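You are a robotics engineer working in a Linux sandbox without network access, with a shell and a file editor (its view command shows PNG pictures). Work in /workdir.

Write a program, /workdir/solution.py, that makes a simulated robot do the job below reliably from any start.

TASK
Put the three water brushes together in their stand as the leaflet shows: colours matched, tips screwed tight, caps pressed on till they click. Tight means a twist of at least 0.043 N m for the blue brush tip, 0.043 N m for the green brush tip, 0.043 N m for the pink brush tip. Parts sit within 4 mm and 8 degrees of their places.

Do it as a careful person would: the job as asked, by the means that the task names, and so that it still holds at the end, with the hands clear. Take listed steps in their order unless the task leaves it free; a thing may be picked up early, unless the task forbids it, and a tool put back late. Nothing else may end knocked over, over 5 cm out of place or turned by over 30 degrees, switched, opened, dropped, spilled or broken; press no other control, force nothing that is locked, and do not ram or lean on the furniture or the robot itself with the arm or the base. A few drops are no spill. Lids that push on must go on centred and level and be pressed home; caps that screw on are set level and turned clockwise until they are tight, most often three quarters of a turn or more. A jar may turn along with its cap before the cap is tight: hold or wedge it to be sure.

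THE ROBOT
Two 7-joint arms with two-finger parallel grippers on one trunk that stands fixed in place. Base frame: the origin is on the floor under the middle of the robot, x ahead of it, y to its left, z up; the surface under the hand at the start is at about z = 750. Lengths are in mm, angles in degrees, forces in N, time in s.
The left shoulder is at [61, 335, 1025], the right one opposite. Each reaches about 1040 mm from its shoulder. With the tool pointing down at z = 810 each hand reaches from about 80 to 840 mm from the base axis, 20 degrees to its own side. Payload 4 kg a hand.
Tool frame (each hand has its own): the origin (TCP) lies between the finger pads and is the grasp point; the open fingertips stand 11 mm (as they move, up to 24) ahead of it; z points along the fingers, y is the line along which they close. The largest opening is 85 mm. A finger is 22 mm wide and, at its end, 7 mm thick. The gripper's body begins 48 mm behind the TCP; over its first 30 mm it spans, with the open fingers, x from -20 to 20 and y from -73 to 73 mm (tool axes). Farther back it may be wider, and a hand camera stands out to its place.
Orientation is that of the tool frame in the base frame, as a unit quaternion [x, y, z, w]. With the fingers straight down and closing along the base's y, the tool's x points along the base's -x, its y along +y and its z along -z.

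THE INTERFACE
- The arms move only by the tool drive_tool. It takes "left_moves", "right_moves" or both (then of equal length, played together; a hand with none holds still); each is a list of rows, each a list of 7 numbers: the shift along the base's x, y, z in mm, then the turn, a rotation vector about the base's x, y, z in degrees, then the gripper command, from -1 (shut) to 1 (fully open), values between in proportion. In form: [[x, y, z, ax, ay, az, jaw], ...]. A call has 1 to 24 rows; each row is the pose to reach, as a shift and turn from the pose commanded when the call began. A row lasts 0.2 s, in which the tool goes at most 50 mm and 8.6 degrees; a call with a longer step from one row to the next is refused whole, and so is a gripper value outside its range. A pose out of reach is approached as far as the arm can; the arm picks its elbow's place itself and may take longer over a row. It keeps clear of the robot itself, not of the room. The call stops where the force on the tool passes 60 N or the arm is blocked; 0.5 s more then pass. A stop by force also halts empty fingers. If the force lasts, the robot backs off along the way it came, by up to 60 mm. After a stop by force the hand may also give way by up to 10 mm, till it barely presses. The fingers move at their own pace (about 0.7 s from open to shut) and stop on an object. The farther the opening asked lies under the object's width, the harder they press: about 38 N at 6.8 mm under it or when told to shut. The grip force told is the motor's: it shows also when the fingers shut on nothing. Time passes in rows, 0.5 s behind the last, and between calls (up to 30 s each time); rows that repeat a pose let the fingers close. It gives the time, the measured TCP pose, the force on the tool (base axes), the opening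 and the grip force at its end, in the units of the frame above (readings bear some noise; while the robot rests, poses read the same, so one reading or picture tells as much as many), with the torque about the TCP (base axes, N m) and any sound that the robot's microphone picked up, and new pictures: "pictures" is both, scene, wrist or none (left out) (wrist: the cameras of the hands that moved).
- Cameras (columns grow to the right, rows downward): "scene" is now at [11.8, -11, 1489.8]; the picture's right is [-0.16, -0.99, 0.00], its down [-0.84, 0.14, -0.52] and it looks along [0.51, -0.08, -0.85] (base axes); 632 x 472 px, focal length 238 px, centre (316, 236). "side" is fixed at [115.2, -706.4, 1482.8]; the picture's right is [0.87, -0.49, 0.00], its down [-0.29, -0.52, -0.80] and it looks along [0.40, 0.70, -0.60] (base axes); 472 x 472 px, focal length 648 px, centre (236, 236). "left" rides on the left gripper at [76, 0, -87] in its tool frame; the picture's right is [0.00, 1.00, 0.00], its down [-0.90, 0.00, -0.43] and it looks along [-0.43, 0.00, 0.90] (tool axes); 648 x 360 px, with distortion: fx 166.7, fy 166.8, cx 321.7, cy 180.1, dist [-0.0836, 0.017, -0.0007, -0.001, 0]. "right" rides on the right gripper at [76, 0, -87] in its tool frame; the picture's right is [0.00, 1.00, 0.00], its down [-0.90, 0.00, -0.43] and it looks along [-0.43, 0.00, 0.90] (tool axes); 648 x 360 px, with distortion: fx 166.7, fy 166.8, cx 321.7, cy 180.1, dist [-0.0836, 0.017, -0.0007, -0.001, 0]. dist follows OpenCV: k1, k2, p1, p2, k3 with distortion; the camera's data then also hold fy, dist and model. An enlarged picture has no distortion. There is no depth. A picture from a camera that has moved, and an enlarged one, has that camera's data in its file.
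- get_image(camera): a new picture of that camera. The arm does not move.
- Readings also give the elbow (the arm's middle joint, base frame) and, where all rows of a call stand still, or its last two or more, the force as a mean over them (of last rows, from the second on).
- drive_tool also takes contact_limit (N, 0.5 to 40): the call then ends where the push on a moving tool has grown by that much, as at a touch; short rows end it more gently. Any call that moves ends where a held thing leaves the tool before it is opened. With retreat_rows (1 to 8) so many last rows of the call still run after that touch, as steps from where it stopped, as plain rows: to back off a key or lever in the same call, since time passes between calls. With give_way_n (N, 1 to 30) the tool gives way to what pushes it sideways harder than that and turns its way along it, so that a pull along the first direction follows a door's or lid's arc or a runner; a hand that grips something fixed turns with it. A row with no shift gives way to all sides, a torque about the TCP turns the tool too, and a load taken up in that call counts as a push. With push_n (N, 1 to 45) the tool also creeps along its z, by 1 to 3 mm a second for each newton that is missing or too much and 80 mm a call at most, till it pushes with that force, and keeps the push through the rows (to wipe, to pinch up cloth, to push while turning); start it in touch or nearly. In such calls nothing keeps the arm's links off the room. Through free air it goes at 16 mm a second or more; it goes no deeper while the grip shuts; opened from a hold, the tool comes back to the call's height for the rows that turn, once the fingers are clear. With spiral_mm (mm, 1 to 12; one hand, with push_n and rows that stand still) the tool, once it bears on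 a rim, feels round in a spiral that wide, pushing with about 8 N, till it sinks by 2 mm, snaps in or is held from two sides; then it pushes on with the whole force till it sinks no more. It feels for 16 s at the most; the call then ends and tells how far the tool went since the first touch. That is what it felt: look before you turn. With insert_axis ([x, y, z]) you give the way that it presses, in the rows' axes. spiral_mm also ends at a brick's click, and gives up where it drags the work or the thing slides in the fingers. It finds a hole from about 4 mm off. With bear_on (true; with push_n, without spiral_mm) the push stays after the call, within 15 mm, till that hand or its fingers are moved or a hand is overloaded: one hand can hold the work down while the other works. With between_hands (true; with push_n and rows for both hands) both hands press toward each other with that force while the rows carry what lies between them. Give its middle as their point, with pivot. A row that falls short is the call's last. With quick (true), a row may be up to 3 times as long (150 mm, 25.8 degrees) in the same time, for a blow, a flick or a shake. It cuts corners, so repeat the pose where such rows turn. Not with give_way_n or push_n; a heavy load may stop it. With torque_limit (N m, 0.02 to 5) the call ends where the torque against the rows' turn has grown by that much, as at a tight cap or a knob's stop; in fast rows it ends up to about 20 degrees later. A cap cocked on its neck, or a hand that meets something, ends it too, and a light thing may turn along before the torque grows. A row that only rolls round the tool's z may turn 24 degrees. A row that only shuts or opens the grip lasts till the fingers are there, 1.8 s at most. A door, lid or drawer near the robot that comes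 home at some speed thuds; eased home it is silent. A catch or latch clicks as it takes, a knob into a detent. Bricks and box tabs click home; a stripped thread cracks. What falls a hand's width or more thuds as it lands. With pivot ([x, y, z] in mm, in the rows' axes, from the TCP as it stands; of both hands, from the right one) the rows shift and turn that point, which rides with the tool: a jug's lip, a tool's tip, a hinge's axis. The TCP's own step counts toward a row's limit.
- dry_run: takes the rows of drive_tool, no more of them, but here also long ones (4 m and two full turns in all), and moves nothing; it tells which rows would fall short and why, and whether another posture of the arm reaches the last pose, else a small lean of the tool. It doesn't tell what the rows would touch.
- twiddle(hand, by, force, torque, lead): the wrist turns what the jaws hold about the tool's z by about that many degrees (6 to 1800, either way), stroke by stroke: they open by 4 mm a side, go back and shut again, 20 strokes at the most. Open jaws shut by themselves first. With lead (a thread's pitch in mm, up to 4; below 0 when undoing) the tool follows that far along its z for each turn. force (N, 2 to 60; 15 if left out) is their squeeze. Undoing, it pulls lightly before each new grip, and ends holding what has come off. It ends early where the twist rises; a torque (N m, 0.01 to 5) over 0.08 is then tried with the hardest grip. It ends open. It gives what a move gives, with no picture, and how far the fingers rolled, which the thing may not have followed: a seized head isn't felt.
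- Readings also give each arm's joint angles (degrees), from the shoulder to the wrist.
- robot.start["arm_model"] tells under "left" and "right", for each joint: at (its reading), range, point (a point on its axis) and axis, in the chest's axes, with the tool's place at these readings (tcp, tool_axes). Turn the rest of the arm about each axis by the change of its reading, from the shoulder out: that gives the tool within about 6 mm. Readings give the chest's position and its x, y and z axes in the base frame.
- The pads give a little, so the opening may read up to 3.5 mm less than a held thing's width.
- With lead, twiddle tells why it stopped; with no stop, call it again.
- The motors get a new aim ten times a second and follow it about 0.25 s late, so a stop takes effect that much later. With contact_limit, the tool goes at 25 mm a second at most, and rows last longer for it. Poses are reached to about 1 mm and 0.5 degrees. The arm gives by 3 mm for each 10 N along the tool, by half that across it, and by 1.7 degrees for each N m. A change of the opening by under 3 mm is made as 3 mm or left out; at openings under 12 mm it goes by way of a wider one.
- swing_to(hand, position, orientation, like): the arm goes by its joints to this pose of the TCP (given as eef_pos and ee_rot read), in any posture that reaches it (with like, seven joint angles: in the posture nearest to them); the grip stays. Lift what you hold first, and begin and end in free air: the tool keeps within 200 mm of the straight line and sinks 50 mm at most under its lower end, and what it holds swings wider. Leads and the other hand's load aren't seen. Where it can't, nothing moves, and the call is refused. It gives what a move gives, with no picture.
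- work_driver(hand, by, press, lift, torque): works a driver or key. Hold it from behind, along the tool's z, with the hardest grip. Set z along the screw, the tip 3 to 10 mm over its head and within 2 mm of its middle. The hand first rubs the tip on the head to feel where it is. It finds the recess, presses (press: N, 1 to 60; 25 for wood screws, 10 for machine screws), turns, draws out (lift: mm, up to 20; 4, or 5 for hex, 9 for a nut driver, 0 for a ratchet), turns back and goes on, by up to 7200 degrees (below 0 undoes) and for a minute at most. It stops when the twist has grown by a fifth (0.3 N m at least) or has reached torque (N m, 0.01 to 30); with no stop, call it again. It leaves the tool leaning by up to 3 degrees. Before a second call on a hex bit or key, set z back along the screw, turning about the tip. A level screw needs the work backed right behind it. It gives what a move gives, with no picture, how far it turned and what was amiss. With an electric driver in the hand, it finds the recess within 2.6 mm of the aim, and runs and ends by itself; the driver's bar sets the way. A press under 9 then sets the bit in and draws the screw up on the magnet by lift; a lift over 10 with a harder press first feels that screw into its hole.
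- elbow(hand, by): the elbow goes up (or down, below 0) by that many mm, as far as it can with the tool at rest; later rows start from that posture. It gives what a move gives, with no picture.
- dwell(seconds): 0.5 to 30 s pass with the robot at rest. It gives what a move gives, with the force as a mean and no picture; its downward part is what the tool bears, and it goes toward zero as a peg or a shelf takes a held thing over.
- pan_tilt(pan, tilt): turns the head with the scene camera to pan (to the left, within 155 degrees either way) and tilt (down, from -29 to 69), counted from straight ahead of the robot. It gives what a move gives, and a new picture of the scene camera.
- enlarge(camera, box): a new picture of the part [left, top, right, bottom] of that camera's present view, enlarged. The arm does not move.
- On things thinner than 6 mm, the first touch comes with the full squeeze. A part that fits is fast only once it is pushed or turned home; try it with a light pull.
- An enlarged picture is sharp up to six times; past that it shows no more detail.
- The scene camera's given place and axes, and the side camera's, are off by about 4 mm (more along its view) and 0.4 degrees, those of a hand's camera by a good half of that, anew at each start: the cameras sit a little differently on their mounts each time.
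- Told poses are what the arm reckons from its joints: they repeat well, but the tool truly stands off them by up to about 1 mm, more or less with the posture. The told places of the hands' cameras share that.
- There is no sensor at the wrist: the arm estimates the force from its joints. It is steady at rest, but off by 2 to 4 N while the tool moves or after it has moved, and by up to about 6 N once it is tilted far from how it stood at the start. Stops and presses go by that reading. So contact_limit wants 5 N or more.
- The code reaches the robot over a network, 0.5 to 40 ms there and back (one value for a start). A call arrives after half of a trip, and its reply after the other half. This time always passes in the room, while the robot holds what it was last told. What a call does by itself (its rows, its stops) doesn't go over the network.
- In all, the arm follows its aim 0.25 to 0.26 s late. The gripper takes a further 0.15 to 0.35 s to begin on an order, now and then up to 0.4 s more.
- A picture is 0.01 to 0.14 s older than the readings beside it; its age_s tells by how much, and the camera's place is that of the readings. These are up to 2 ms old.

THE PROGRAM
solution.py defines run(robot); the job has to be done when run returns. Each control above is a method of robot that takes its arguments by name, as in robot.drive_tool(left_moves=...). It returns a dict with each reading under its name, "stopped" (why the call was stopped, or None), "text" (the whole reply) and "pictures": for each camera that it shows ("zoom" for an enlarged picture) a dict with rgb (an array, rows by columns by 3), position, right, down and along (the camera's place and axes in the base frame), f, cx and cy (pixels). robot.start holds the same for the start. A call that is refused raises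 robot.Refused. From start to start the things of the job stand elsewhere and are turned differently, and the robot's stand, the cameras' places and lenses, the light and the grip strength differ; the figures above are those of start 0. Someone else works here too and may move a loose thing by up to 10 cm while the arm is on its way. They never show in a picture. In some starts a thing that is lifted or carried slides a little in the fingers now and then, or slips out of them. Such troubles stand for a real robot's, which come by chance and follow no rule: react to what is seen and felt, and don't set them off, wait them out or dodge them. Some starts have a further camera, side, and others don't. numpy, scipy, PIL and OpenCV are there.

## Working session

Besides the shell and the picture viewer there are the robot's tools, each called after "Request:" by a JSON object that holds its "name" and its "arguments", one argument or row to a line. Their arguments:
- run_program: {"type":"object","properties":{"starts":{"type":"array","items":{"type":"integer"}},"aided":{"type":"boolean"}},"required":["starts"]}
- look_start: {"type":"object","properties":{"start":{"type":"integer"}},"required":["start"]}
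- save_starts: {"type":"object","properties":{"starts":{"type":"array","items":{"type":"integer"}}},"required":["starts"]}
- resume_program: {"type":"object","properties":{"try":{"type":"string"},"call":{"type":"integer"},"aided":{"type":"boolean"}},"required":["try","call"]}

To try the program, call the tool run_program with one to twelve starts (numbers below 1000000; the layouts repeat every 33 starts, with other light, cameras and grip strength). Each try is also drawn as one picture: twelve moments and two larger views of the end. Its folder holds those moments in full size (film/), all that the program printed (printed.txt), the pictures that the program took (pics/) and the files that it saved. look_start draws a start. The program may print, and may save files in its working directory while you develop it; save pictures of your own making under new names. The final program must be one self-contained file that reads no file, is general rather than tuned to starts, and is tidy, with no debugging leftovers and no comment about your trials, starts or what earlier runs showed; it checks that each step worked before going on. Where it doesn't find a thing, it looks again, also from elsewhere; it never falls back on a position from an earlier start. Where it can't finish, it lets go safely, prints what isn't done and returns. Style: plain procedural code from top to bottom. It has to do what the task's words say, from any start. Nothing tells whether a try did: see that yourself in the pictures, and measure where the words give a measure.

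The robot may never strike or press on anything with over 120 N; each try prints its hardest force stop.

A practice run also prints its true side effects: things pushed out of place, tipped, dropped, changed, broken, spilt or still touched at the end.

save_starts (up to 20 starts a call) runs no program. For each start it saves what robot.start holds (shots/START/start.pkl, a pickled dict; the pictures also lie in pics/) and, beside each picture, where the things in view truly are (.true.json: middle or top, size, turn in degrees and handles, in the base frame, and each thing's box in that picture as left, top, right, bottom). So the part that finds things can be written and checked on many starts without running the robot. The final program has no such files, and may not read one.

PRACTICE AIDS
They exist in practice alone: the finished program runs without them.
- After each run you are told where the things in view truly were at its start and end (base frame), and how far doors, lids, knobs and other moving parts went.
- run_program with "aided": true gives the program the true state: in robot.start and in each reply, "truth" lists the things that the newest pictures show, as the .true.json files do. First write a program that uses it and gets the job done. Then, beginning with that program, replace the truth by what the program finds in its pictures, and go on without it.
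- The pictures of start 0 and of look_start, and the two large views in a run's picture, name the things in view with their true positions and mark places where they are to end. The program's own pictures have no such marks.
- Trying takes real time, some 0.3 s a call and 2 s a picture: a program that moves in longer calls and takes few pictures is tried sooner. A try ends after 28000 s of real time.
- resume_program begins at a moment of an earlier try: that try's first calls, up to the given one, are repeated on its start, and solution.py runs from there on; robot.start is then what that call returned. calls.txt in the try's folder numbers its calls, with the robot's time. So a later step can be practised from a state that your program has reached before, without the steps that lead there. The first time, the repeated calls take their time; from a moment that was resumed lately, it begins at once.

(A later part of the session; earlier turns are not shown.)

```bash
cd /workdir && cat dev/src/30_move.py dev/src/40_see.py
```

```text
# ---------------------------------------------------------------- moving

def note(job, reply):
    """Keeps the newest readings."""
    job["now"].update({name: value for name, value in reply.items() if name != "pictures"})
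    if reply.get("heard"):
        job["heard"] += " %s" % reply["heard"]
    for hand, part in job["held"].items():
        p, R = tool_pose(job, hand)
        part["p"], part["R"] = p + R @ part["grip_p"], R @ part["grip_R"]
    return reply


def joints(job, hand):
    return np.array(job["now"][hand + "_joint angles"], float)


def tool_pose(job, hand):
    now = job["now"]
    return np.array(now[hand + "_eef_pos"], float), Rotation.from_quat(now[hand + "_ee_rot"]).as_matrix()


def jaw_for(opening):
    return float(np.clip(2 * opening / FULL_OPENING - 1, -1, 1))


def set_jaw(job, hand, opening):
    """Drives the fingers to an opening and returns the opening that they reach."""
    job["jaw"][hand] = jaw_for(opening)
    note(job, job["robot"].drive_tool(**{hand + "_moves": [[0, 0, 0, 0, 0, 0, job["jaw"][hand]]]}))
    return job["now"][hand + "_width"]


def drive(job, hand, p, R=None, step=25.0, rest=0, **options):
    """Moves the tool in a straight line, by step mm a row; returns the last reply."""
    p0, R0 = job["aim"][hand]
    R = R0 if R is None else R
    shift, swing = p - p0, rotvec(R @ R0.T)
    count = int(max(norm(shift) / step, norm(swing) / 6)) + 1
    calls = -(-count // (24 - rest))
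    count = -(-count // calls)
    shares = np.minimum(np.arange(1, count + rest + 1), count)[:, None] / (count * calls)
    rows = np.c_[shares * shift, shares * swing, np.full(len(shares), job["jaw"][hand])].tolist()
    for call in range(calls):
        reply = note(job, job["robot"].drive_tool(**{hand + "_moves": rows}, **options))
        if reply["stopped"]:
            break
    at, axes = tool_pose(job, hand)
    if reply["stopped"] or norm(at - p) > 6 or norm(rotvec(axes @ R.T)) > 3:
        share = (at - p0) @ shift / max(shift @ shift, 1e-6)
        on_line = p0 + share * shift, from_rotvec(np.clip(share, 0, 1) * swing) @ R0
        close = norm(at - on_line[0]) < 2.5 and norm(rotvec(axes @ on_line[1].T)) < 1.5
        job["aim"][hand] = on_line if close else (at, axes)
    else:
        job["aim"][hand] = p, R
    return reply


def go(job, hand, p, R=None, **options):
    """A straight move that has to get there."""
    reply = drive(job, hand, p, R, **options)
    if reply["stopped"] or norm(tool_pose(job, hand)[0] - p) > 3:
        raise Setback("the %s hand did not get where it should: %s" % (hand, reply["stopped"] or "out of reach"))


def between(q0, q1, count):
    return q0[..., None, :] + np.linspace(0, 1, count)[:, None] * (q1 - q0)[..., None, :]


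def find_way(job, hand, goal, margin=18.0):
    """Postures that lead to the goal through free air, keeping the tool near its straight line."""
    arm, start, balls = job["arm"][hand], joints(job, hand), tool_balls(job, hand)
    ends = chain(arm, [start, goal])[0][:, 7]
    end_gaps = np.minimum(free_room(job, hand, [start, goal], balls) - 1.5, margin)
    straight_weight = 1.0 if job["held"].get(hand) is not None else 0.25
    random = job["random"]
    for tries, spread, stops in ((1, 0, 1), (120, 14, 2), (250, 28, 2), (400, 45, 3)):
        ways = np.repeat(between(start, goal, stops + 2)[None], tries, 0)
        ways[:, 1:-1] += spread * (random.normal(size=(tries, 1, 7)) + 0.5 * random.normal(size=(tries, stops, 7)))
        if spread:
            pulled = ways[:tries * 2 // 3, 1:-1]
            wanted = between(ends[0], ends[1], stops + 2)[1:-1] + random.uniform(0, 5 * spread, (len(pulled), 1, 1)) * UP
            pulled[:] = bring_tcp(arm, pulled.reshape(-1, 7), wanted.reshape(-1, 3)).reshape(pulled.shape)
        ways = ways[(joint_room(arm, ways[:, 1:-1]) > 2).all(1)]
        path = between(ways[:, :-1], ways[:, 1:], 6).reshape(len(ways), -1, 7)
        tcp = chain(arm, path.reshape(-1, 7))[0][:, 7].reshape(len(ways), -1, 3)
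        detour = norm(np.diff(tcp, axis=1)).sum(1) - norm(ends[1] - ends[0])
        cost = joint_travel(ways[:, :-1], ways[:, 1:]).sum(1) + straight_weight * detour
        cost += awkwardness(arm, ways[:, 1:-1].reshape(-1, 7)).reshape(len(ways), stops).sum(1)
        if not spread and straight_weight * detour.max(initial=0) > 90:
            continue
        for way in ways[np.argsort(cost)[:150]]:
            path = np.concatenate([between(a, b, int(joint_travel(a, b) / 1.5) + 2) for a, b in zip(way, way[1:])])
            needed = np.minimum(margin, np.minimum(end_gaps[0] + 0.8 * joint_travel(path, start),
                                                   end_gaps[1] + 0.8 * joint_travel(path, goal)))
            if all((free_room(job, hand, path[::n], balls) >= needed[::n]).all() for n in (7, 1)):
                return way if spread else way[[0, -1]]
    raise Setback("no free way for the %s arm" % hand)


def bring_tcp(arm, q, p):
    """Moves postures till the TCP is at p, however the tool points."""
    for _ in range(6):
        places, axes, _ = chain(arm, q)
        J = np.cross(axes, places[:, 7:] - places[:, :7])
        step = J @ np.linalg.solve(J.transpose(0, 2, 1) @ J + 400 * np.eye(3), (p - places[:, 7])[..., None])
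        q = q + np.degrees(np.clip(step[..., 0], -0.3, 0.3))
    return q


def swing(job, hand, q):
    """Goes by the joints to a posture; tells whether the arm agreed to."""
    places, _, R = chain(job["arm"][hand], q)
    try:
        reply = note(job, job["robot"].swing_to(hand=hand, position=places[0, 7].tolist(), like=q.tolist(),
                                                orientation=Rotation.from_matrix(R[0]).as_quat().tolist()))
    except job["robot"].Refused:
        return False
    job["aim"][hand] = tool_pose(job, hand) if reply["stopped"] else (places[0, 7], R[0])
    if reply["stopped"]:
        raise Setback("the %s arm was stopped on its way: %s" % (hand, reply["stopped"]))
    return True


def is_short_leg(arm, path):
    """Whether the tool bulges and sinks so little along a path that the arm takes it in one swing."""
    tcp = chain(arm, path)[0][:, 7]
    return (norm(tcp - between(tcp[0], tcp[-1], len(tcp))).max() < 80 and tcp[[0, -1], 2].min() - tcp[:, 2].min() < 25
            and np.abs(path[-1] - path[0]).max() < 150)


def swing_through(job, hand, way):
    """Follows a way of postures leg by leg, with stops at easy postures; tells whether the arm kept to it."""
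    arm = job["arm"][hand]
    for q0, q1 in zip(way, way[1:]):
        path = between(q0, q1, 21)
        while len(path) > 1:
            stops = [1] + [i for i in range(2, len(path)) if is_short_leg(arm, path[:i + 1])]
            cost = np.r_[awkwardness(arm, path[:-1]), 0] - 6 * np.arange(len(path))
            stop = next((i for i in sorted(stops, key=lambda i: cost[i])[:9:2] if swing(job, hand, path[i])), None)
            if stop is None or np.abs(joints(job, hand) - path[stop]).max() > 20:
                return False
            path = path[stop:]
    return True


def travel(job, hand, goal):
    """Takes the arm to a posture through free air."""
    for margin in (18.0, 26.0, 36.0):
        if joint_travel(joints(job, hand), goal) < 0.7 or swing_through(job, hand, find_way(job, hand, goal, margin)):
            return
        note(job, job["robot"].dwell(seconds=0.5))
    raise Setback("the %s arm did not take the way that was planned" % hand)


def best_posture(job, hand, p, R, extra_cost=0.0, margin=18.0):
    """The easiest free posture for any of the tool poses."""
    arm, p, R = job["arm"][hand], np.reshape(p, (-1, 3)), np.reshape(R, (-1, 3, 3))
    extra_cost, best, least = np.broadcast_to(extra_cost, len(p)), None, np.inf
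    for poses in np.array_split(np.argsort(extra_cost), -(-len(p) // 40)):
        if extra_cost[poses[0]] > least - 50:
            break
        which, q = postures(arm, p[poses], R[poses])
        cost = extra_cost[poses][which] + awkwardness(arm, q) + 0.4 * effort(joints(job, hand), q)
        for batch in np.array_split(np.argsort(cost), len(q) // 60 + 1):
            batch = batch[cost[batch] < least]
            free = batch[free_room(job, hand, q[batch], tool_balls(job, hand)) > margin] if len(batch) else []
            if len(free):
                best, least = q[free[0]], cost[free[0]]
    if best is None:
        raise Setback("the %s arm can't reach a pose that is needed" % hand)
    return best


def park(job, hand):
    """Takes the hand to its own side, out of the other's way and out of the head's view."""
    if hand not in job["parked"]:
        p = np.tile([230.0, 560.0 * SIDE[hand], job["table_z"] + 330], (8, 1))
        job["parked"][hand] = best_posture(job, hand, p, frame(np.tile(-UP, (8, 1)), heading(np.arange(8) * 45.0)))
    if joint_travel(joints(job, hand), job["parked"][hand]) > 8:
        travel(job, hand, job["parked"][hand])


# ---------------------------------------------------------------- pictures

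HUES = {"blue": (-0.69, 0.72), "green": (-0.77, -0.64), "pink": (0.88, 0.47)}


def chroma(rgb):
    return np.log((rgb[..., [0, 2]] + 8) / (rgb[..., 1:2] + 8))


def likeness(rgb, paint):
    """How well colours go with a paint, from 0 to 1."""
    red, blue = np.moveaxis(chroma(rgb), -1, 0)
    if paint in HUES:
        a, b = HUES[paint]
        value = (a * red + b * blue - 1.2 * np.abs(a * blue - b * red)) / 0.45
    elif paint == "wood":
        value = (red - blue - 0.04) / 0.2
    elif paint == "brown":
        value = np.minimum((red - 0.1) / 0.15, 1 - blue / 0.2)
    else:
        value = np.log(200 / (rgb.mean(-1) + 8)) / 1.8
    return np.clip(value, 0, 1)


def camera_pose(shot):
    return np.array(shot["position"], float), frame(np.array(shot["along"], float), np.array(shot["right"], float))


def learn_camera(job, name, shot):
    """Keeps a camera's lens, colour cast and place (a hand's camera: in the tool frame)."""
    p, R = camera_pose(shot)
    if name in HANDS:
        at, axes = tool_pose(job, name)
        p, R = (p - at) @ axes, axes.T @ R
    colours = shot["rgb"].reshape(-1, 3).astype(float)
    red, blue = np.median(chroma(colours[(colours.min(1) > 50) & (colours.max(1) < 250)]), 0)
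    job["cameras"][name] = {"p": p, "R": R, "f": shot["f"], "c": np.array([shot["cx"], shot["cy"]]),
                            "dist": shot.get("dist", np.zeros(2))[:2], "size": np.array(shot["rgb"].shape[1::-1]),
                            "gains": np.exp([-red, 0, -blue]), "error": np.zeros(3)}


def camera_now(job, name):
    camera = job["cameras"][name]
    at, axes = tool_pose(job, name) if name in HANDS else (np.zeros(3), np.eye(3))
    return at + axes @ camera["p"], axes @ camera["R"]


def robot_balls(job, eye):
    """Balls that cover what the robot hides from an eye."""
    balls = []
    for hand in HANDS:
        centres, radii = arm_balls(job["arm"][hand], joints(job, hand), hand_balls(job["now"][hand + "_width"], True))
        centres = centres[0]
        centres[10:] += tool_pose(job, hand)[0] - chain(job["arm"][hand], joints(job, hand))[0][0, 7]
        balls.append(np.c_[centres, radii + 14 * (radii > 40)])
    balls = np.concatenate(balls)
    return balls[norm(balls[:, :3] - eye) > balls[:, 3] + 20]


def as_picture(job, name, shot):
    camera = job["cameras"][name]
    p, R = camera_pose(shot)
    p = p + camera_now(job, name)[1] @ camera["error"]
    return {"camera": name, "time": job["now"]["time_s"], "p": p, "R": R,
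            "f": shot["f"], "c": np.array([shot["cx"], shot["cy"]]) - 0.5,
            "rgb": cv2.GaussianBlur((shot["rgb"] * camera["gains"]).astype(np.float32), (0, 0), 0.7),
            "balls": robot_balls(job, p), "doubt": 0.3 if name in HANDS else 2.0}


def raw_pixels(job, name, points):
    camera = job["cameras"][name]
    p, R = camera_now(job, name)
    rays = (points - p) @ R
    flat = rays[..., :2] / np.maximum(rays[..., 2:], 0.4 * norm(rays)[..., None])
    square = (flat ** 2).sum(-1, keepdims=True)
    return camera["c"] + camera["f"] * flat * (1 + camera["dist"][0] * square + camera["dist"][1] * square ** 2)


def enlarged(job, name, centre, zoom):
    size = job["cameras"][name]["size"]
    span = np.round(size / zoom)
    corner = np.clip(np.round(centre - span / 2), 0, size - span)
    reply = job["robot"].enlarge(camera=name, box=[int(v) for v in (*corner, *(corner + span))])
    return as_picture(job, name, reply["pictures"]["zoom"])


def look(job, name, points, margin):
    """The closest picture that shows the points, and margin mm round them."""
    axes = camera_now(job, name)[1].T
    pixels = raw_pixels(job, name, np.reshape(points, (-1, 1, 3)) + margin * np.r_[axes, -axes]).reshape(-1, 2)
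    zoom = (job["cameras"][name]["size"] / np.ptp(pixels, axis=0)).min()
    return enlarged(job, name, (pixels.min(0) + pixels.max(0)) / 2, np.clip(zoom, 1.6, 6))


def look_over(job, name, points, zoom):
    """Pictures that together show the area which the points span."""
    size = job["cameras"][name]["size"]
    pixels = np.clip(raw_pixels(job, name, points), 0.12 * size * [name in HANDS, 0], size * [0.88 if name in HANDS else 1, 1])
    low, high, span = pixels.min(0), pixels.max(0), 0.92 * size / zoom
    counts = np.ceil((high - low) / span).astype(int).clip(1)
    shares = [(np.arange(count) + 0.5) / count for count in counts]
    return [enlarged(job, name, low + (high - low) * [u, v], zoom) for u in shares[0] for v in shares[1]]


def project(picture, points):
    """Pixels and depths of points."""
    rays = (points - picture["p"]) @ picture["R"]
    return picture["c"] + picture["f"] * rays[..., :2] / np.maximum(rays[..., 2:], 1.0), rays[..., 2]


def colours_at(image, pixels):
    pixels = pixels.astype(np.float32)
    return cv2.remap(image, pixels[..., 0], pixels[..., 1], cv2.INTER_LINEAR, borderMode=cv2.BORDER_REPLICATE)


def in_picture(picture, pixels, border=0.0):
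    return ((pixels >= border) & (pixels <= np.array(picture["rgb"].shape[1::-1]) - 1 - border)).all(-1)


# ---------------------------------------------------------------- fitting outlines to pictures

def known_things(job):
    return [one for one in (job["board"], job["stand"]) if one is not None] + job["parts"]


def behind_balls(eye, points, balls):
    rays = unit(points - eye)
    along = np.minimum(rays @ (balls[:, :3] - eye).T, norm(points - eye)[:, None]).clip(0)
    square = norm(balls[:, :3] - eye) ** 2 - 2 * along * (rays @ (balls[:, :3] - eye).T) + along ** 2
    return (square < balls[:, 3] ** 2).any(1)


def shares_in_sight(eyes, line, balls):
    """For each eye, the share of the points on a part's axis that the balls leave in sight."""
    return np.array([1 - behind_balls(eye, line + 4 * unit(eye - line), balls).mean() for eye in eyes])


def behind_piece(eye, points, one, solid):
    """Which points are hidden by a piece of a thing."""
    eye, points = (eye - one["p"]) @ one["R"], (points - one["p"]) @ one["R"]
    rays = unit(points - eye)
    near = norm(np.cross(rays, solid["centre"] - eye)) < solid["reach"]
    normals, offsets = solid["planes"][:, :3], solid["planes"][:, 3]
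    start, end = normals @ eye + offsets, (points - rays)[near] @ normals.T + offsets
    share = start / np.where(np.abs(start - end) < 1e-9, 1e-9, start - end)
    enter = np.where(end < start, share, 0).max(1, initial=0)
    leave = np.where(end < start, 1, share).min(1, initial=1)
    near[near] = enter < leave
    return near


def hidden(picture, points, things, own=(None, None)):
    """Which points are hidden by the robot or by the things, but for one piece of a thing."""
    covered = behind_balls(picture["p"], points, picture["balls"])
    for one in things:
        for solid in shape(one["kind"], one["colour"]):
            if one is not own[0] or solid is not own[1]:
                covered |= behind_piece(picture["p"], points, one, solid)
    return covered


def outline(picture, one, solid, others):
    """Points on the part of a piece's outline that is in sight, and the outline's normals in the picture."""
    points = one["p"] + solid["points"] @ one["R"].T
    pixels, depth = project(picture, points)
    if depth.min() < 10:
        lines = (points[:, None] + np.linspace(0, 1, 12)[:, None, None, None] * (points - points[:, None])).reshape(-1, 3)
        points = lines[project(picture, lines)[1] > 30]
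        pixels, depth = project(picture, points)
    if len(points) < 4:
        return np.zeros((0, 3)), np.zeros((0, 2))
    first = cv2.convexHull(pixels.astype(np.float32), returnPoints=False)[:, 0]
    second = np.roll(first, -1)
    way = np.r_[0, np.cumsum(norm(pixels[second] - pixels[first]))]
    stops = np.arange(1.5, way[-1], 4.0)
    side = np.searchsorted(way, stops) - 1
    a, b, share = first[side], second[side], (stops - way[side]) / np.diff(way)[side]
    shown = in_picture(picture, pixels[a] + share[:, None] * (pixels[b] - pixels[a]), 4)
    a, b, share = a[shown], b[shown], share[shown]
    share = share * depth[a] / (share * depth[a] + (1 - share) * depth[b])
    points = points[a] + share[:, None] * (points[b] - points[a])
    normals = unit(pixels[b] - pixels[a])[:, ::-1] * [1, -1]
    shown = ~hidden(picture, points, others, (one, solid)) | (one["kind"] == "pads")
    return points[shown], normals[shown]


def edges_across(picture, pixels, normals, paint, reach):
    """Offsets and strengths (0 to 1) of the edges that lie up to reach pixels off an outline."""
    steps = np.arange(-reach - 3, reach + 4.0)
    spots = pixels[:, None] + steps[:, None] * normals[:, None]
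    along = 1.5 * normals[:, None, ::-1] * [1, -1]
    rgb = sum(colours_at(picture["rgb"], spots + side * along) for side in (-1, 0, 1)) / 3
    slope = norm(rgb[:, 3:-1] - rgb[:, 1:-3])
    before, peak, after = slope[:, :-2], slope[:, 1:-1], slope[:, 2:]
    offsets = steps[3:-3] + np.clip((before - after) / np.minimum(2 * (before - 2 * peak + after), -1e-6), -0.5, 0.5)
    contrast = peak / (rgb[:, 3:-3].mean(-1) + 25)
    strength = np.where((peak >= before) & (peak > after), contrast ** 2 / (contrast ** 2 + 0.06 ** 2), 0)
    if paint in ("white", "clear"):
        return offsets, strength * np.clip(1.6 - 3 * norm(chroma(rgb[:, 1:-5])), 0.1, 1)
    alike = likeness(rgb, paint)
    return offsets, strength * np.clip(2.5 * (alike[:, :-6] - alike[:, 6:]), 0, 1)


def leeway(things, pictures, pivot, axes, shifts, turns):
    """Things that move as one in a fit: by about shifts (mm) along the axes and turns about them."""
    moves = np.zeros((6, 6))
    moves[:3, :3], moves[3:, 3:] = axes * shifts, axes * np.radians(turns)
    return {"things": things, "pictures": pictures, "pivot": np.array(pivot, float), "moves": moves,
            "poses": [(one["p"], one["R"]) for one in things], "amounts": np.zeros(6)}


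def move_group(group, amounts):
    shift, swing = np.split(group["moves"] @ amounts, 2)
    R = Rotation.from_rotvec(swing).as_matrix()
    for one, (p0, R0) in zip(group["things"], group["poses"]):
        one["p"], one["R"] = group["pivot"] + shift + R @ (p0 - group["pivot"]), R @ R0
    group["amounts"] = amounts


def viewpoint(picture):
    """Pictures from one viewpoint share the error of their camera's place."""
    return picture["camera"], picture["time"] if picture["camera"] in HANDS else None


def sightings(job, groups, views, reach):
    """For each piece in each picture: the edges near its outline, and how the outline moves with the unknowns."""
    fitted = [one for group in groups for one in group["things"]]
    things = fitted + [one for one in known_things(job) if not any(one is other for other in fitted)]
    found = []
    for g, group in enumerate(groups):
        for picture in group["pictures"]:
            k = 6 * len(groups) + 3 * views.index(viewpoint(picture))
            others = [one for one in things if one["state"] != "held" or picture["time"] == job["now"]["time_s"]]
            for one in group["things"]:
                for solid in shape(one["kind"], one["colour"]):
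                    points, normals = outline(picture, one, solid, others) if solid["paint"] else ([], [])
                    if len(points) < 3:
                        continue
                    pixels, depth = project(picture, points)
                    scale = picture["f"] / np.median(depth)
                    pull = np.c_[picture["f"] * normals, -((pixels - picture["c"]) * normals).sum(1)] / depth[:, None]
                    pull = pull @ picture["R"].T
                    rates = np.zeros((len(points), 6 * len(groups) + 3 * len(views)))
                    lever = points - group["pivot"] - group["moves"][:3] @ group["amounts"]
                    rates[:, 6 * g:6 * g + 6] = np.c_[pull, np.cross(lever, pull)] @ group["moves"]
                    rates[:, k:k + 3] = -pull * picture["doubt"]
                    offsets, strength = edges_across(picture, pixels, normals, solid["paint"], int(reach * scale) + 3)
                    found.append({"picture": picture, "thing": one, "paint": solid["paint"], "scale": scale,
                                  "rates": rates, "offsets": offsets, "strength": strength, "pixels": pixels})
    return found


def best_edges(seen, expected, width):
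    """For each outline point the likeliest edge's offset, and its weight."""
    match = seen["strength"] * np.exp(-0.5 * ((seen["offsets"] - expected[:, None]) / width) ** 2)
    best = np.arange(len(match)), match.argmax(1)
    return seen["offsets"][best], match[best]


def settle(job, groups, reach):
    """Moves the groups, and the cameras a little, till their outlines lie on the edges that are within reach."""
    pictures = list({id(picture): picture for group in groups for picture in group["pictures"]}.values())
    places, views = [picture["p"] for picture in pictures], list(dict.fromkeys(map(viewpoint, pictures)))
    unknowns = np.r_[np.concatenate([group["amounts"] for group in groups]), np.zeros(3 * len(views))]
    for widest, narrowest in ((reach, reach / 3), (reach / 2, 0.2), (0.4, 0.1)):
        found = sightings(job, groups, views, 1.5 * widest)
        step, swells = np.zeros(len(unknowns)), np.zeros(len(found))
        for width in np.geomspace(widest, narrowest, 6):
            stiffness, load, fitted = np.eye(len(unknowns)), -unknowns, []
            for seen, swell in zip(found, swells):
                rates = seen["rates"]
                offsets, weights = best_edges(seen, rates @ step + swell, 0.8 + width * seen["scale"])
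                weights = weights / (1.5 + 0.5 * width * seen["scale"]) ** 2
                firmness = weights.sum() + 1 / (0.3 + 0.1 * seen["scale"]) ** 2
                mean_rate, mean_offset = weights @ rates / firmness, weights @ offsets / firmness
                stiffness = stiffness + (rates.T * weights) @ (rates - mean_rate)
                load = load + (rates.T * weights) @ (offsets - mean_offset)
                fitted.append((mean_rate, mean_offset))
            step = np.linalg.solve(stiffness, load)
            swells = [mean_offset - mean_rate @ step for mean_rate, mean_offset in fitted]
        unknowns = unknowns + step
        for group, amounts in zip(groups, unknowns[:6 * len(groups)].reshape(-1, 6)):
            move_group(group, amounts)
        errors = dict(zip(views, unknowns[6 * len(groups):].reshape(-1, 3)))
        for picture, place in zip(pictures, places):
            picture["p"] = place + picture["doubt"] * errors[viewpoint(picture)]
    for seen, swell in zip(found, swells):
        seen["weights"] = best_edges(seen, seen["rates"] @ step + swell, 0.8 + 0.15 * seen["scale"])[1]
    for picture, place in zip(pictures, places):
        picture["p"] = place
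    return {"amounts": [group["amounts"] for group in groups], "found": found,
            "shifts": {viewpoint(picture): picture["doubt"] * errors[viewpoint(picture)] for picture in pictures}}


def match_of(one, found):
    """The share of a thing's outline in sight that has an edge under it; a cap needs it at its white ends too."""
    def share(paints):
        weights = [seen["weights"] for seen in found if seen["thing"] is one and (paints is None or seen["paint"] in paints)]
        return np.concatenate(weights + [np.zeros(10 if paints is None else 3)]).mean()

    return (share(None) + 2 * min(share(None), share(["white"]))) / 3 if one["kind"] == "cap" else share(None)


def points_in_sight(one, found):
    return sum(len(seen["weights"]) for seen in found if seen["thing"] is one)


def fit(job, groups, reach=4.0, restarts=0, spread=0.4):
    """Fits the groups to their pictures, from afar and from near, and from more starts of the first group.

    Each thing gets its "match". The result's "shifts" tell how far each viewpoint seems to be off.
    """
    things, random, results = [one for group in groups for one in group["things"]], np.random.default_rng(0), []
    for n, far in enumerate([reach, reach / 3] + restarts * [reach / 2]):
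        for group in groups:
            move_group(group, spread * random.normal(size=6) * (n > 1 and group is groups[0]))
        result = settle(job, groups, far)
        result["matches"] = [match_of(one, result["found"]) for one in things]
        results.append(result)
    best = max(results, key=lambda result: sum(result["matches"]) - 0.002 * np.sum(np.square(result["amounts"])))
    for group, amounts in zip(groups, best["amounts"]):
        move_group(group, amounts)
    for one, match in zip(things, best["matches"]):
        one["match"] = match
    return best
```

```bash
cd /workdir && cat dev/src/50_find.py dev/src/60_survey.py
```

```text
# ---------------------------------------------------------------- finding things in pictures

LEAST_MATCH = {"barrel": 0.45, "tip": 0.4, "cap": 0.52}


def top_view(pictures, p, R, low, high, step, covers=()):
    """Pictures from one viewpoint, laid out on the level plane of frame (p, R); covers are (thing, piece) pairs."""
    x, y = np.meshgrid(np.arange(low[0], high[0], step), np.arange(low[1], high[1], step))
    points = p + np.stack([x, y, 0 * x], -1) @ R.T
    rgb, shown = np.zeros(points.shape, np.float32), np.zeros(x.shape, bool)
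    for picture in pictures:
        pixels, depth = project(picture, points)
        colours, inside = colours_at(picture["rgb"], pixels), in_picture(picture, pixels) & (depth > 0)
        both = inside & shown
        if both.sum() > 50:
            colours *= np.median(rgb[both].sum(-1) / (colours[both].sum(-1) + 1))
        rgb[inside & ~shown] = colours[inside & ~shown]
        shown |= inside
    eye, grid = pictures[0]["p"], points[1::3, 1::3]
    covered = behind_balls(eye, grid.reshape(-1, 3), pictures[0]["balls"])
    for one, solid in covers:
        covered |= behind_piece(eye, grid.reshape(-1, 3), one, solid)
    covered = cv2.resize(covered.reshape(grid.shape[:2]).astype(np.float32), x.shape[::-1])
    return {"points": points, "rgb": rgb, "shown": shown & (covered < 0.05), "step": step, "R": R, "eye": eye}


def matches(view, layers, score_of, angles, count=1, apart=15.0):
    """The best places of a template in a top view, as (score, point, direction).

    score_of gets a function that gives a layer's mean over a rectangle (x, y, length, width) of the template.
    """
    rows, columns = view["shown"].shape
    size, step = int(np.hypot(rows, columns)), view["step"]
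    best, best_angle = np.full((rows, columns), -9.0), np.zeros((rows, columns))
    for angle in angles:
        axes = turn(UP, angle)[:2, :2]
        warp = np.c_[axes, np.array([columns, rows]) / 2 - axes @ [size / 2, size / 2]]
        turned = {name: cv2.warpAffine(layer.astype(np.float32), warp, (size, size), flags=cv2.INTER_LINEAR | cv2.WARP_INVERSE_MAP)
                  for name, layer in layers.items()}

        def mean(name, x, y, long, wide):
            blurred = cv2.blur(turned[name], (int(long / step) | 1, int(wide / step) | 1))
            return np.roll(blurred, (-round(y / step), -round(x / step)), (0, 1))

        score = cv2.warpAffine(score_of(mean), warp, (columns, rows))
        best_angle[score > best], best = angle, np.maximum(best, score)
    found = []
    for _ in range(count):
        peak = np.unravel_index(best.argmax(), best.shape)
        found.append((best[peak], view["points"][peak], view["R"] @ heading(best_angle[peak])))
        best[norm(view["points"] - view["points"][peak]) < apart] = -9
    return found


def paint_layers(view, paints):
    return {paint: likeness(view["rgb"], paint) * view["shown"] for paint in paints}


def board_template(mean):
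    """Wood up to the leaflet's foot, none round it, and paper behind it."""
    half = LEAFLET_FOOT / 2
    rim = mean("wood", -half - 14, 0, 20, 440) + sum(mean("wood", 0, y, 300, 24) for y in (-246, 246))
    return (mean("wood", 0, 0, LEAFLET_FOOT, BOARD_WIDTH) - 0.2 * rim - 0.3 * mean("wood", half + 50, 0, 90, 380)
            + 0.2 * mean("bright", half + 90, 0, 160, 380))


def stand_template(mean):
    dots = sum(mean(name, *(SOCKETS[name] + DOT_OFFSET)[:2], 9, 9) for name in COLOURS)
    return mean("brown", 0, 0, 66, 204) + dots / 3


def barrel_template(mean):
    return mean("paint", 0, 0, 80, 13) - 0.2 * mean("paint", 0, 0, 100, 40)


def tip_template(mean):
    return mean("paint", 0, 0, 23, 9) - 0.3 * np.maximum(mean("paint", -21, 0, 8, 9), mean("paint", 21, 0, 8, 9))


def cap_template(mean):
    """A grey tube whose ends are lighter than what lies round them, on all sides but one."""
    steps = [mean("light", x, 0, 7, 11) - mean("light", *around)
             for x in (-27, 27) for around in ((x, -16, 9, 5), (x, 16, 9, 5), (1.5 * x, 0, 5, 13))]
    steps = np.sort(np.minimum(steps, 0.35), 0)
    tube = mean("light", 0, 0, 42, 9) - (mean("light", 0, -14, 46, 4) + mean("light", 0, 14, 46, 4)) / 2
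    return 2 * steps[1] + 0.7 * steps.mean(0) + np.clip(tube, -0.2, 0.1) + 2 * (mean("grey", 0, 0, 62, 9) - 1)


def spot_board(job, picture):
    view = top_view([picture], (job["table_z"] + BOARD_THICKNESS) * UP, np.eye(3), (-50, -800), (1200, 800), 5.0)
    bright = view["rgb"].min(-1) > 1.1 * np.median(view["rgb"].min(-1)[view["shown"]])
    layers = paint_layers(view, ["wood"]) | {"bright": bright & view["shown"]}
    score, point, direction = matches(view, layers, board_template, np.arange(0, 360, 3))[0]
    return thing("board", point - direction * LEAFLET_FOOT / 2, frame(UP, direction)) if score > 0.35 else None


def fixture_leeway(job, one, pictures, shift, lift):
    """Leeway of the board, or of the stand with the parts that are in it."""
    carried = in_stand(job) if one["kind"] == "stand" else []
    pivot = one["p"] + (one["kind"] == "board") * one["R"][:, 0] * LEAFLET_FOOT / 2
    return leeway([one] + carried, pictures, pivot, np.eye(3), [shift, shift, lift], [0, 0, 0.4 * shift])


def fit_fixtures(job, things, pictures, shift, lift, reach):
    fit(job, [fixture_leeway(job, one, pictures, shift, lift) for one in things], reach)
    return min(one["match"] for one in things)


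def spot_stand(job, pictures):
    """The stand's pose from its dots, or None."""
    board = job["board"]
    view = top_view(pictures, board["p"] + 2 * STAND_HALF[2] * UP, board["R"], (-60, -380), (420, 380), 2.0,
                    [(board, shape("board", None)[1])])
    score, point, direction = matches(view, paint_layers(view, COLOURS + ("brown",)), stand_template, np.arange(0, 360, 3))[0]
    return (point, frame(UP, direction)) if score > 0.9 else None


def floor_height(job, points):
    """Height of the stand, the board or the table under points."""
    board, stand = job["board"], job["stand"]
    x, y, _ = np.moveaxis((points - board["p"]) @ board["R"], -1, 0)
    heights = np.where((x > 0) & (x < BOARD_DEPTH) & (np.abs(y) < BOARD_WIDTH / 2), board["p"][2], job["table_z"])
    if stand is None:
        return heights
    x, y, z = np.moveaxis((points - stand["p"]) @ stand["R"], -1, 0)
    return np.where((np.abs(x) < STAND_HALF[0]) & (np.abs(y) < STAND_HALF[1]) & (z > 0), stand["p"][2], heights)


def lying(job, kind, colour, eye, point, direction):
    """The ways in which a part may lie where the ray from an eye through a point meets it.

    It may point either way; at an edge it may lie on the upper floor, on the lower one, or on both.
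    """
    ray, reach, guesses = unit(point - eye), BODY_MIDDLES[kind], []
    floor = max(floor_height(job, point) - BOARD_THICKNESS / 2, job["table_z"] + BOARD_THICKNESS / 2)
    rough = point + ray * (floor + WIDTHS[kind] / 2 - point[2]) / ray[2]
    ends = rough + np.outer([-reach - 5, reach + 5], direction)
    floors = [set(floor_height(job, end + corners([-7, -7, 0], [7, 7, 0]))) for end in ends]
    for back, front in set(itertools.product(*floors)) | {(max(floors[0] | floors[1]),) * 2}:
        for way in (1, -1):
            slope = 0.2 if kind == "tip" and colour != "blue" and back == front else 0.0
            centre = point + ray * ((back + front + WIDTHS[kind]) / 2 + 1.5 * slope - point[2]) / ray[2]
            axis = unit(way * (direction + (front - back) / (2 * reach + 10) * UP) - slope * UP)
            guesses.append(thing(kind, centre - reach * axis, frame(axis, UP), colour))
    return guesses


def lying_leeway(part, pictures, shift=5.0, lift=2.0):
    level = frame(UP, part["R"][:, 2] + 1e-6 * EX)
    turns = [0.5, 0.7, 6] if part["kind"] == "barrel" else [0, 6, 8]
    return leeway([part], pictures, middle(part), level, [shift, shift, lift], turns)


def best_guess(job, parts, pictures, reach, restarts=0):
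    """Of guesses at one part, the one that fits the pictures best."""
    for part in parts:
        fit(job, [lying_leeway(part, pictures)], reach)
    best = max(parts, key=lambda part: part["match"])
    if restarts:
        fit(job, [lying_leeway(best, pictures)], reach, restarts)
    return best


def overlaps(job, part):
    """Whether a part would lie in a thing that is known."""
    line = part["p"] + np.linspace(4, length(part) - 4, 12)[:, None] * part["R"][:, 2]
    return clearance(line, 0, standing_solids(job)) < -1


def spot_parts(job, pictures, kind, colour, count, area):
    """Likely new parts of one sort within an area, in pictures from one viewpoint; the likeliest first.

    The area lies about the height of the board, or over that of the stand's top.
    """
    board, stand = job["board"], job["stand"]
    level = stand["p"][2] + 6 if stand is not None and area[0, 2] > stand["p"][2] else board["p"][2] + 2
    area = ((area - board["p"]) @ board["R"])[:, :2]
    covers = [(one, solid) for one in known_things(job) for solid in shape(one["kind"], one["colour"])
              if one["kind"] != "board" or solid["paint"] is None]
    view = top_view(pictures, np.r_[board["p"][:2], level], board["R"], area.min(0) - 30, area.max(0) + 30, 1.5, covers)
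    view["shown"] &= (view["points"] - board["p"]) @ board["R"][:, 0] > -TABLE_RIM
    if kind == "cap":
        red, blue = np.moveaxis(chroma(view["rgb"]), -1, 0)
        layers = {"light": np.log((view["rgb"][..., 2] + 10) / 300) * view["rgb"].any(-1),
                  "grey": np.clip(2 - np.hypot(red, blue) / 0.12, 0, 1) * view["shown"]}
    else:
        layers = {"paint": paint_layers(view, [colour])[colour]}
    template, least = {"barrel": (barrel_template, 0.45), "tip": (tip_template, 0.3), "cap": (cap_template, 0.1)}[kind]
    found = []
    for score, point, direction in matches(view, layers, template, np.arange(0, 180, 7.5), count, 15 if kind == "cap" else 50):
        if score > least:
            part = best_guess(job, lying(job, kind, colour, view["eye"], point, direction), pictures, 4.0)
            part["score"] = score
            if part["match"] > LEAST_MATCH[kind]:
                found.append(part)
    return sorted(found, key=lambda part: -part["match"] - 0.5 * part["score"])


# ---------------------------------------------------------------- looking about

VIEWPOINTS = ((200, 0), (90, 220), (90, -220), (290, 200), (290, -200), (60, 0), (300, 0), (200, 380), (200, -380))


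def begin(robot):
    job = {"robot": robot, "now": {}, "heard": "", "held": {}, "parked": {}, "cameras": {},
           "table_z": TABLE_HEIGHT, "board": None, "stand": None, "parts": [], "mistaken": [], "fumbled": [],
           "shoved": [], "misfits": collections.Counter(), "turned": collections.Counter(), "clicked": set(),
           "random": np.random.default_rng(0), "faults": (Setback, ValueError, robot.Refused)}
    note(job, robot.start)
    job["arm"] = {hand: learn_arm(robot.start, hand) for hand in HANDS}
    job["aim"] = {hand: tool_pose(job, hand) for hand in HANDS}
    job["jaw"] = {hand: 1.0 for hand in HANDS}
    for name in HANDS + ("scene",):
        learn_camera(job, name, robot.start["pictures"][name])
    return job


def trusted(pictures, doubt=0.01):
    """The pictures, with another doubt (mm) about their camera's place."""
    return [picture | {"doubt": doubt} for picture in pictures]


def calibrate(job, hand):
    """Learns how far a hand's camera stands off its told place, from where it sees the open pads."""
    p, R = tool_pose(job, hand)
    pictures = trusted([look(job, hand, p + side * (FULL_OPENING / 2 + 3) * R[:, 1], 24) for side in (1, -1)])
    pads = thing("pads", p, R)
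    fit(job, [leeway([pads], pictures, p, R, [3, 3, 3], [0.2, 0.2, 0.2])], 6)
    if pads["match"] > 0.55:
        job["cameras"][hand]["error"] += (p - pads["p"]) @ camera_now(job, hand)[1]
    return pads["match"] > 0.55


def turn_head(job, point):
    camera = job["cameras"]["scene"]
    ray = point - camera["p"]
    reply = note(job, job["robot"].pan_tilt(pan=float(bearing(ray)), tilt=float(min(angle_between(ray, UP) - 90, 68))))
    camera["p"], camera["R"] = camera_pose(reply["pictures"]["scene"])
    return as_picture(job, "scene", reply["pictures"]["scene"])


def on_board(job, x, y):
    return job["board"]["p"] + job["board"]["R"] @ [x, y, 0]


def work_area(job):
    return np.array([on_board(job, x, y) for x in (-TABLE_RIM, 450) for y in (-420, 420)])


def around(job, point, half):
    return point + corners([-half, -half, 0], [half, half, 0]) @ job["board"]["R"].T


def nearer_first(job, point):
    """The hands, in the order of their fitness for work at a point."""
    out = {hand: joint_travel(joints(job, hand), job["parked"][hand]) > 8 for hand in HANDS}
    return sorted(HANDS, key=lambda hand: norm(point - job["arm"][hand]["points"][1]) - 80 * out[hand])


def viewing_poses(job, point, far, leans, ways, part):
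    """Tool poses whose camera looks down on a point from far mm or more: (p, R, the lines of sight, costs)."""
    choices = combinations(leans, ways, range(0, 360, 45), (0, 18), (0, 45, 100))
    lean, way, spin, pitch, more = choices[:, (choices[0] > 0) | (choices[1] == 0)]
    rays = np.sin(np.radians(lean))[:, None] * heading(way) - np.cos(np.radians(lean))[:, None] * UP
    R = frame(rays, heading(spin)) @ turn(EY, pitch)
    sight = clearance(point - np.arange(40, 160, 20)[:, None] * rays[:, None], 0, standing_solids(job, part))
    cost = 1.2 * lean + 0.6 * more + 4 * np.maximum(20 - sight, 0) + job["random"].uniform(0, 15, len(R))
    return point - (far + more)[:, None] * rays - R @ HAND_CAMERA, R, rays, cost


def bring_camera(job, point, far, part=None):
    """Takes a hand's camera to where it looks down on a point from about far mm; returns that hand."""
    p, R, _, cost = viewing_poses(job, point, far, (0, 15, 30), range(0, 360, 60), part)
    for hand in nearer_first(job, point):
        with contextlib.suppress(Setback):
            park(job, OTHER[hand])
            travel(job, hand, best_posture(job, hand, p, R, cost))
            return hand
    raise Setback("no hand's camera can be brought over a place")


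def find_board(job):
    for pan in (0, 45, -45, 90, -90):
        job["board"] = spot_board(job, turn_head(job, 480 * heading(pan) + job["table_z"] * UP))
        if job["board"] is not None:
            turn_head(job, work_area(job).mean(0))
            pictures = look_over(job, "scene", work_area(job), 4.5)
            if fit_fixtures(job, [job["board"]], trusted(pictures), 10, 0, 12) > 0.25:
                return pictures
    raise Setback("the board was not found")


def find_stand(job, pictures):
    """Finds the stand anew, wherever it is now; what is in it has gone along."""
    pose, stand = spot_stand(job, pictures), job["stand"]
    if pose is None:
        return False
    if stand is None:
        stand = job["stand"] = thing("stand", *pose)
    R = pose[1] @ stand["R"].T
    for one in in_stand(job) + [stand]:
        one["p"], one["R"] = pose[0] + R @ (one["p"] - stand["p"]), R @ one["R"]
    return fit_fixtures(job, [stand], trusted(pictures), 5, 0, 4) > 0.3


def stand_stays(job, pictures):
    """Whether the stand's dots and barrels, as far as they are in sight, show their colours where they should."""
    stand, alike = job["stand"], []
    for picture in pictures:
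        marks = [(stand["p"] + stand["R"] @ (SOCKETS[name] + DOT_OFFSET), name) for name in COLOURS]
        marks += [(middle(part) + 12 * UP + 16 * unit(picture["p"] - middle(part) - 12 * UP), part["colour"])
                  for part in in_stand(job) if part["kind"] == "barrel"]
        points = np.array([point for point, _ in marks])
        pixels, depth = project(picture, points)
        shown = in_picture(picture, pixels, 6) & (depth > 30) & ~hidden(picture, points, known_things(job))
        colours = colours_at(picture["rgb"], pixels[None])[0]
        alike += [likeness(colours[i], marks[i][1]) > 0.25 for i in np.flatnonzero(shown)]
    return 2 * sum(alike) + 1 > len(alike)


def check_stand(job, pictures=()):
    """Finds the stand anew if it isn't seen in its place; tells whether it is, so that the work can go straight on."""
    if stand_stays(job, [*pictures, look(job, "scene", job["stand"]["p"], 125)]):
        return True
    if not find_stand(job, [look(job, "scene", job["stand"]["p"], 220)]):
        for hand in HANDS:
            park(job, hand)
        if not find_stand(job, look_over(job, "scene", work_area(job), 4.5)):
            hand = bring_camera(job, on_board(job, 200, 0), 300)
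            if not find_stand(job, look_over(job, hand, around(job, on_board(job, 160, 0), 220), 2.6)):
                raise Setback("the stand was not found")
    return False


def missing(job):
    """Kind and colour of each part whose place isn't known."""
    wanted = [(kind, colour) for kind in ("barrel", "tip") for colour in COLOURS] + 3 * [("cap", None)]
    for part in job["parts"]:
        wanted.remove((part["kind"], part["colour"]))
    return wanted


def add_parts(job, pictures, area):
    for kind, colour in dict.fromkeys(missing(job)):
        for part in spot_parts(job, pictures, kind, colour, 8 if kind == "cap" else 2, area):
            doubts = sum(name == name_of(part) and norm(point - middle(part)) < 25 for name, point in job["mistaken"])
            if (kind, colour) in missing(job) and not overlaps(job, part) and part["match"] > LEAST_MATCH[kind] + 0.1 * doubts:
                job["parts"].append(part)


def first_survey(job):
    """Finds the board and the stand, learns where the head's camera truly is, and spots the parts."""
    job["board"], job["stand"], job["parts"] = None, None, []
    for hand in HANDS:
        done = calibrate(job, hand)
        park(job, hand)
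        if not done:
            calibrate(job, hand)
    far = find_board(job)
    find_stand(job, far)
    hand = bring_camera(job, on_board(job, 200, 0), 300)
    near = look_over(job, hand, np.array([on_board(job, x, y) for x in (-20, LEAFLET_FOOT) for y in (-260, 260)]), 2.6)
    fit_fixtures(job, [job["board"]], trusted(near), 10, 4, 14)
    if not find_stand(job, near):
        raise Setback("the stand was not found")
    fit_fixtures(job, [job["board"], job["stand"]], trusted(near), 2, 1, 2)
    job["table_z"] = job["board"]["p"][2] - BOARD_THICKNESS
    doubted = trusted(far, 8.0)
    fixtures = [fixture_leeway(job, one, doubted, 0, 0) for one in (job["board"], job["stand"])]
    shift = fit(job, fixtures, 14)["shifts"][viewpoint(far[0])]
    job["cameras"]["scene"]["error"] += shift @ job["cameras"]["scene"]["R"]
    add_parts(job, [picture | {"p": picture["p"] + shift} for picture in far], work_area(job))
    add_parts(job, near, work_area(job))


def loose_part(job, kind, brush):
    """Of the known loose parts that a brush can use, the one nearest to the stand; or None."""
    parts = [part for part in loose(job) if part["kind"] == kind and part["colour"] in (None, brush)]
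    return min(parts, key=lambda part: norm(middle(part) - job["stand"]["p"]), default=None)


def search_around(job, point, half):
    """Looks down on a place with a hand's camera, for the parts whose places aren't known."""
    hand = bring_camera(job, point, 120 + 0.75 * half)
    add_parts(job, look_over(job, hand, around(job, point, half), 2.6), around(job, point, half))


def survey(job, kind, brush):
    """Looks for all loose parts anew, from one viewpoint after another, till it has one that a brush can use."""
    for hand in HANDS:
        park(job, hand)
    job["parts"] = all_but(job, loose(job))
    check_stand(job)
    add_parts(job, look_over(job, "scene", work_area(job), 4.5), work_area(job))
    places = [(on_board(job, x, y), 190) for x, y in VIEWPOINTS]
    places.insert(3, (job["stand"]["p"] + 6 * UP, 110))
    for point, half in places:
        if loose_part(job, kind, brush) is None:
            with contextlib.suppress(Setback):
                search_around(job, point, half)
    if loose_part(job, kind, brush) is None:
        job["mistaken"] = []
        raise Setback("it was not found")


def fit_around(job, part, pictures):
    """Fits a loose part and its neighbours, finding anew those that have moved; returns the job as it is seen there."""
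    near, board = [one for one in loose(job) if norm(middle(one) - middle(part)) < 110], job["board"].copy()
    groups = [lying_leeway(one, pictures, 3.0) for one in near] + [fixture_leeway(job, board, pictures, 0.7, 0.3)]
    found = fit(job | {"board": board}, groups, 3.0)["found"]
    moved = [one for one in near if one is not part and one["match"] < 0.15 and points_in_sight(one, found) > 40]
    if moved:
        job["parts"] = all_but(job, moved)
        add_parts(job, pictures[-1:], around(job, middle(part), 70))
    return job | {"board": board}


def examine(job, part):
    """Takes a close look at a loose part, to learn just how it lies; returns the picture."""
    kind, colour = part["kind"], part["colour"]
    hand = bring_camera(job, middle(part), 150, part)
    pictures = [look(job, hand, [part["p"], upper_end(part)], 40)]
    check_stand(job, pictures)
    centre, axis = part["p"] + BODY_MIDDLES[kind] * part["R"][:, 2], unit(part["R"][:, 2] * [1, 1, 0] + 1e-6)
    job["parts"] = all_but(job, [part])
    guesses = [guess for slide in ((0, 6, -6) if kind == "cap" else (0,))
               for guess in lying(job, kind, colour, pictures[0]["p"], centre + slide * axis, axis)]
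    guesses += spot_parts(job, pictures, kind, colour, 1, around(job, centre, BODY_MIDDLES[kind] + 10))
    best = best_guess(job, [part.copy()] + guesses, pictures, 4.0, 6)
    if best["match"] < LEAST_MATCH[kind]:
        job["mistaken"].append((name_of(part), middle(part)))
        raise Setback("the %s is not where it was seen" % name_of(part))
    part.update(best)
    job["parts"].append(part)
    add_parts(job, pictures, around(job, centre, 60))
    fit_around(job, part, pictures)
    return pictures[0]
```

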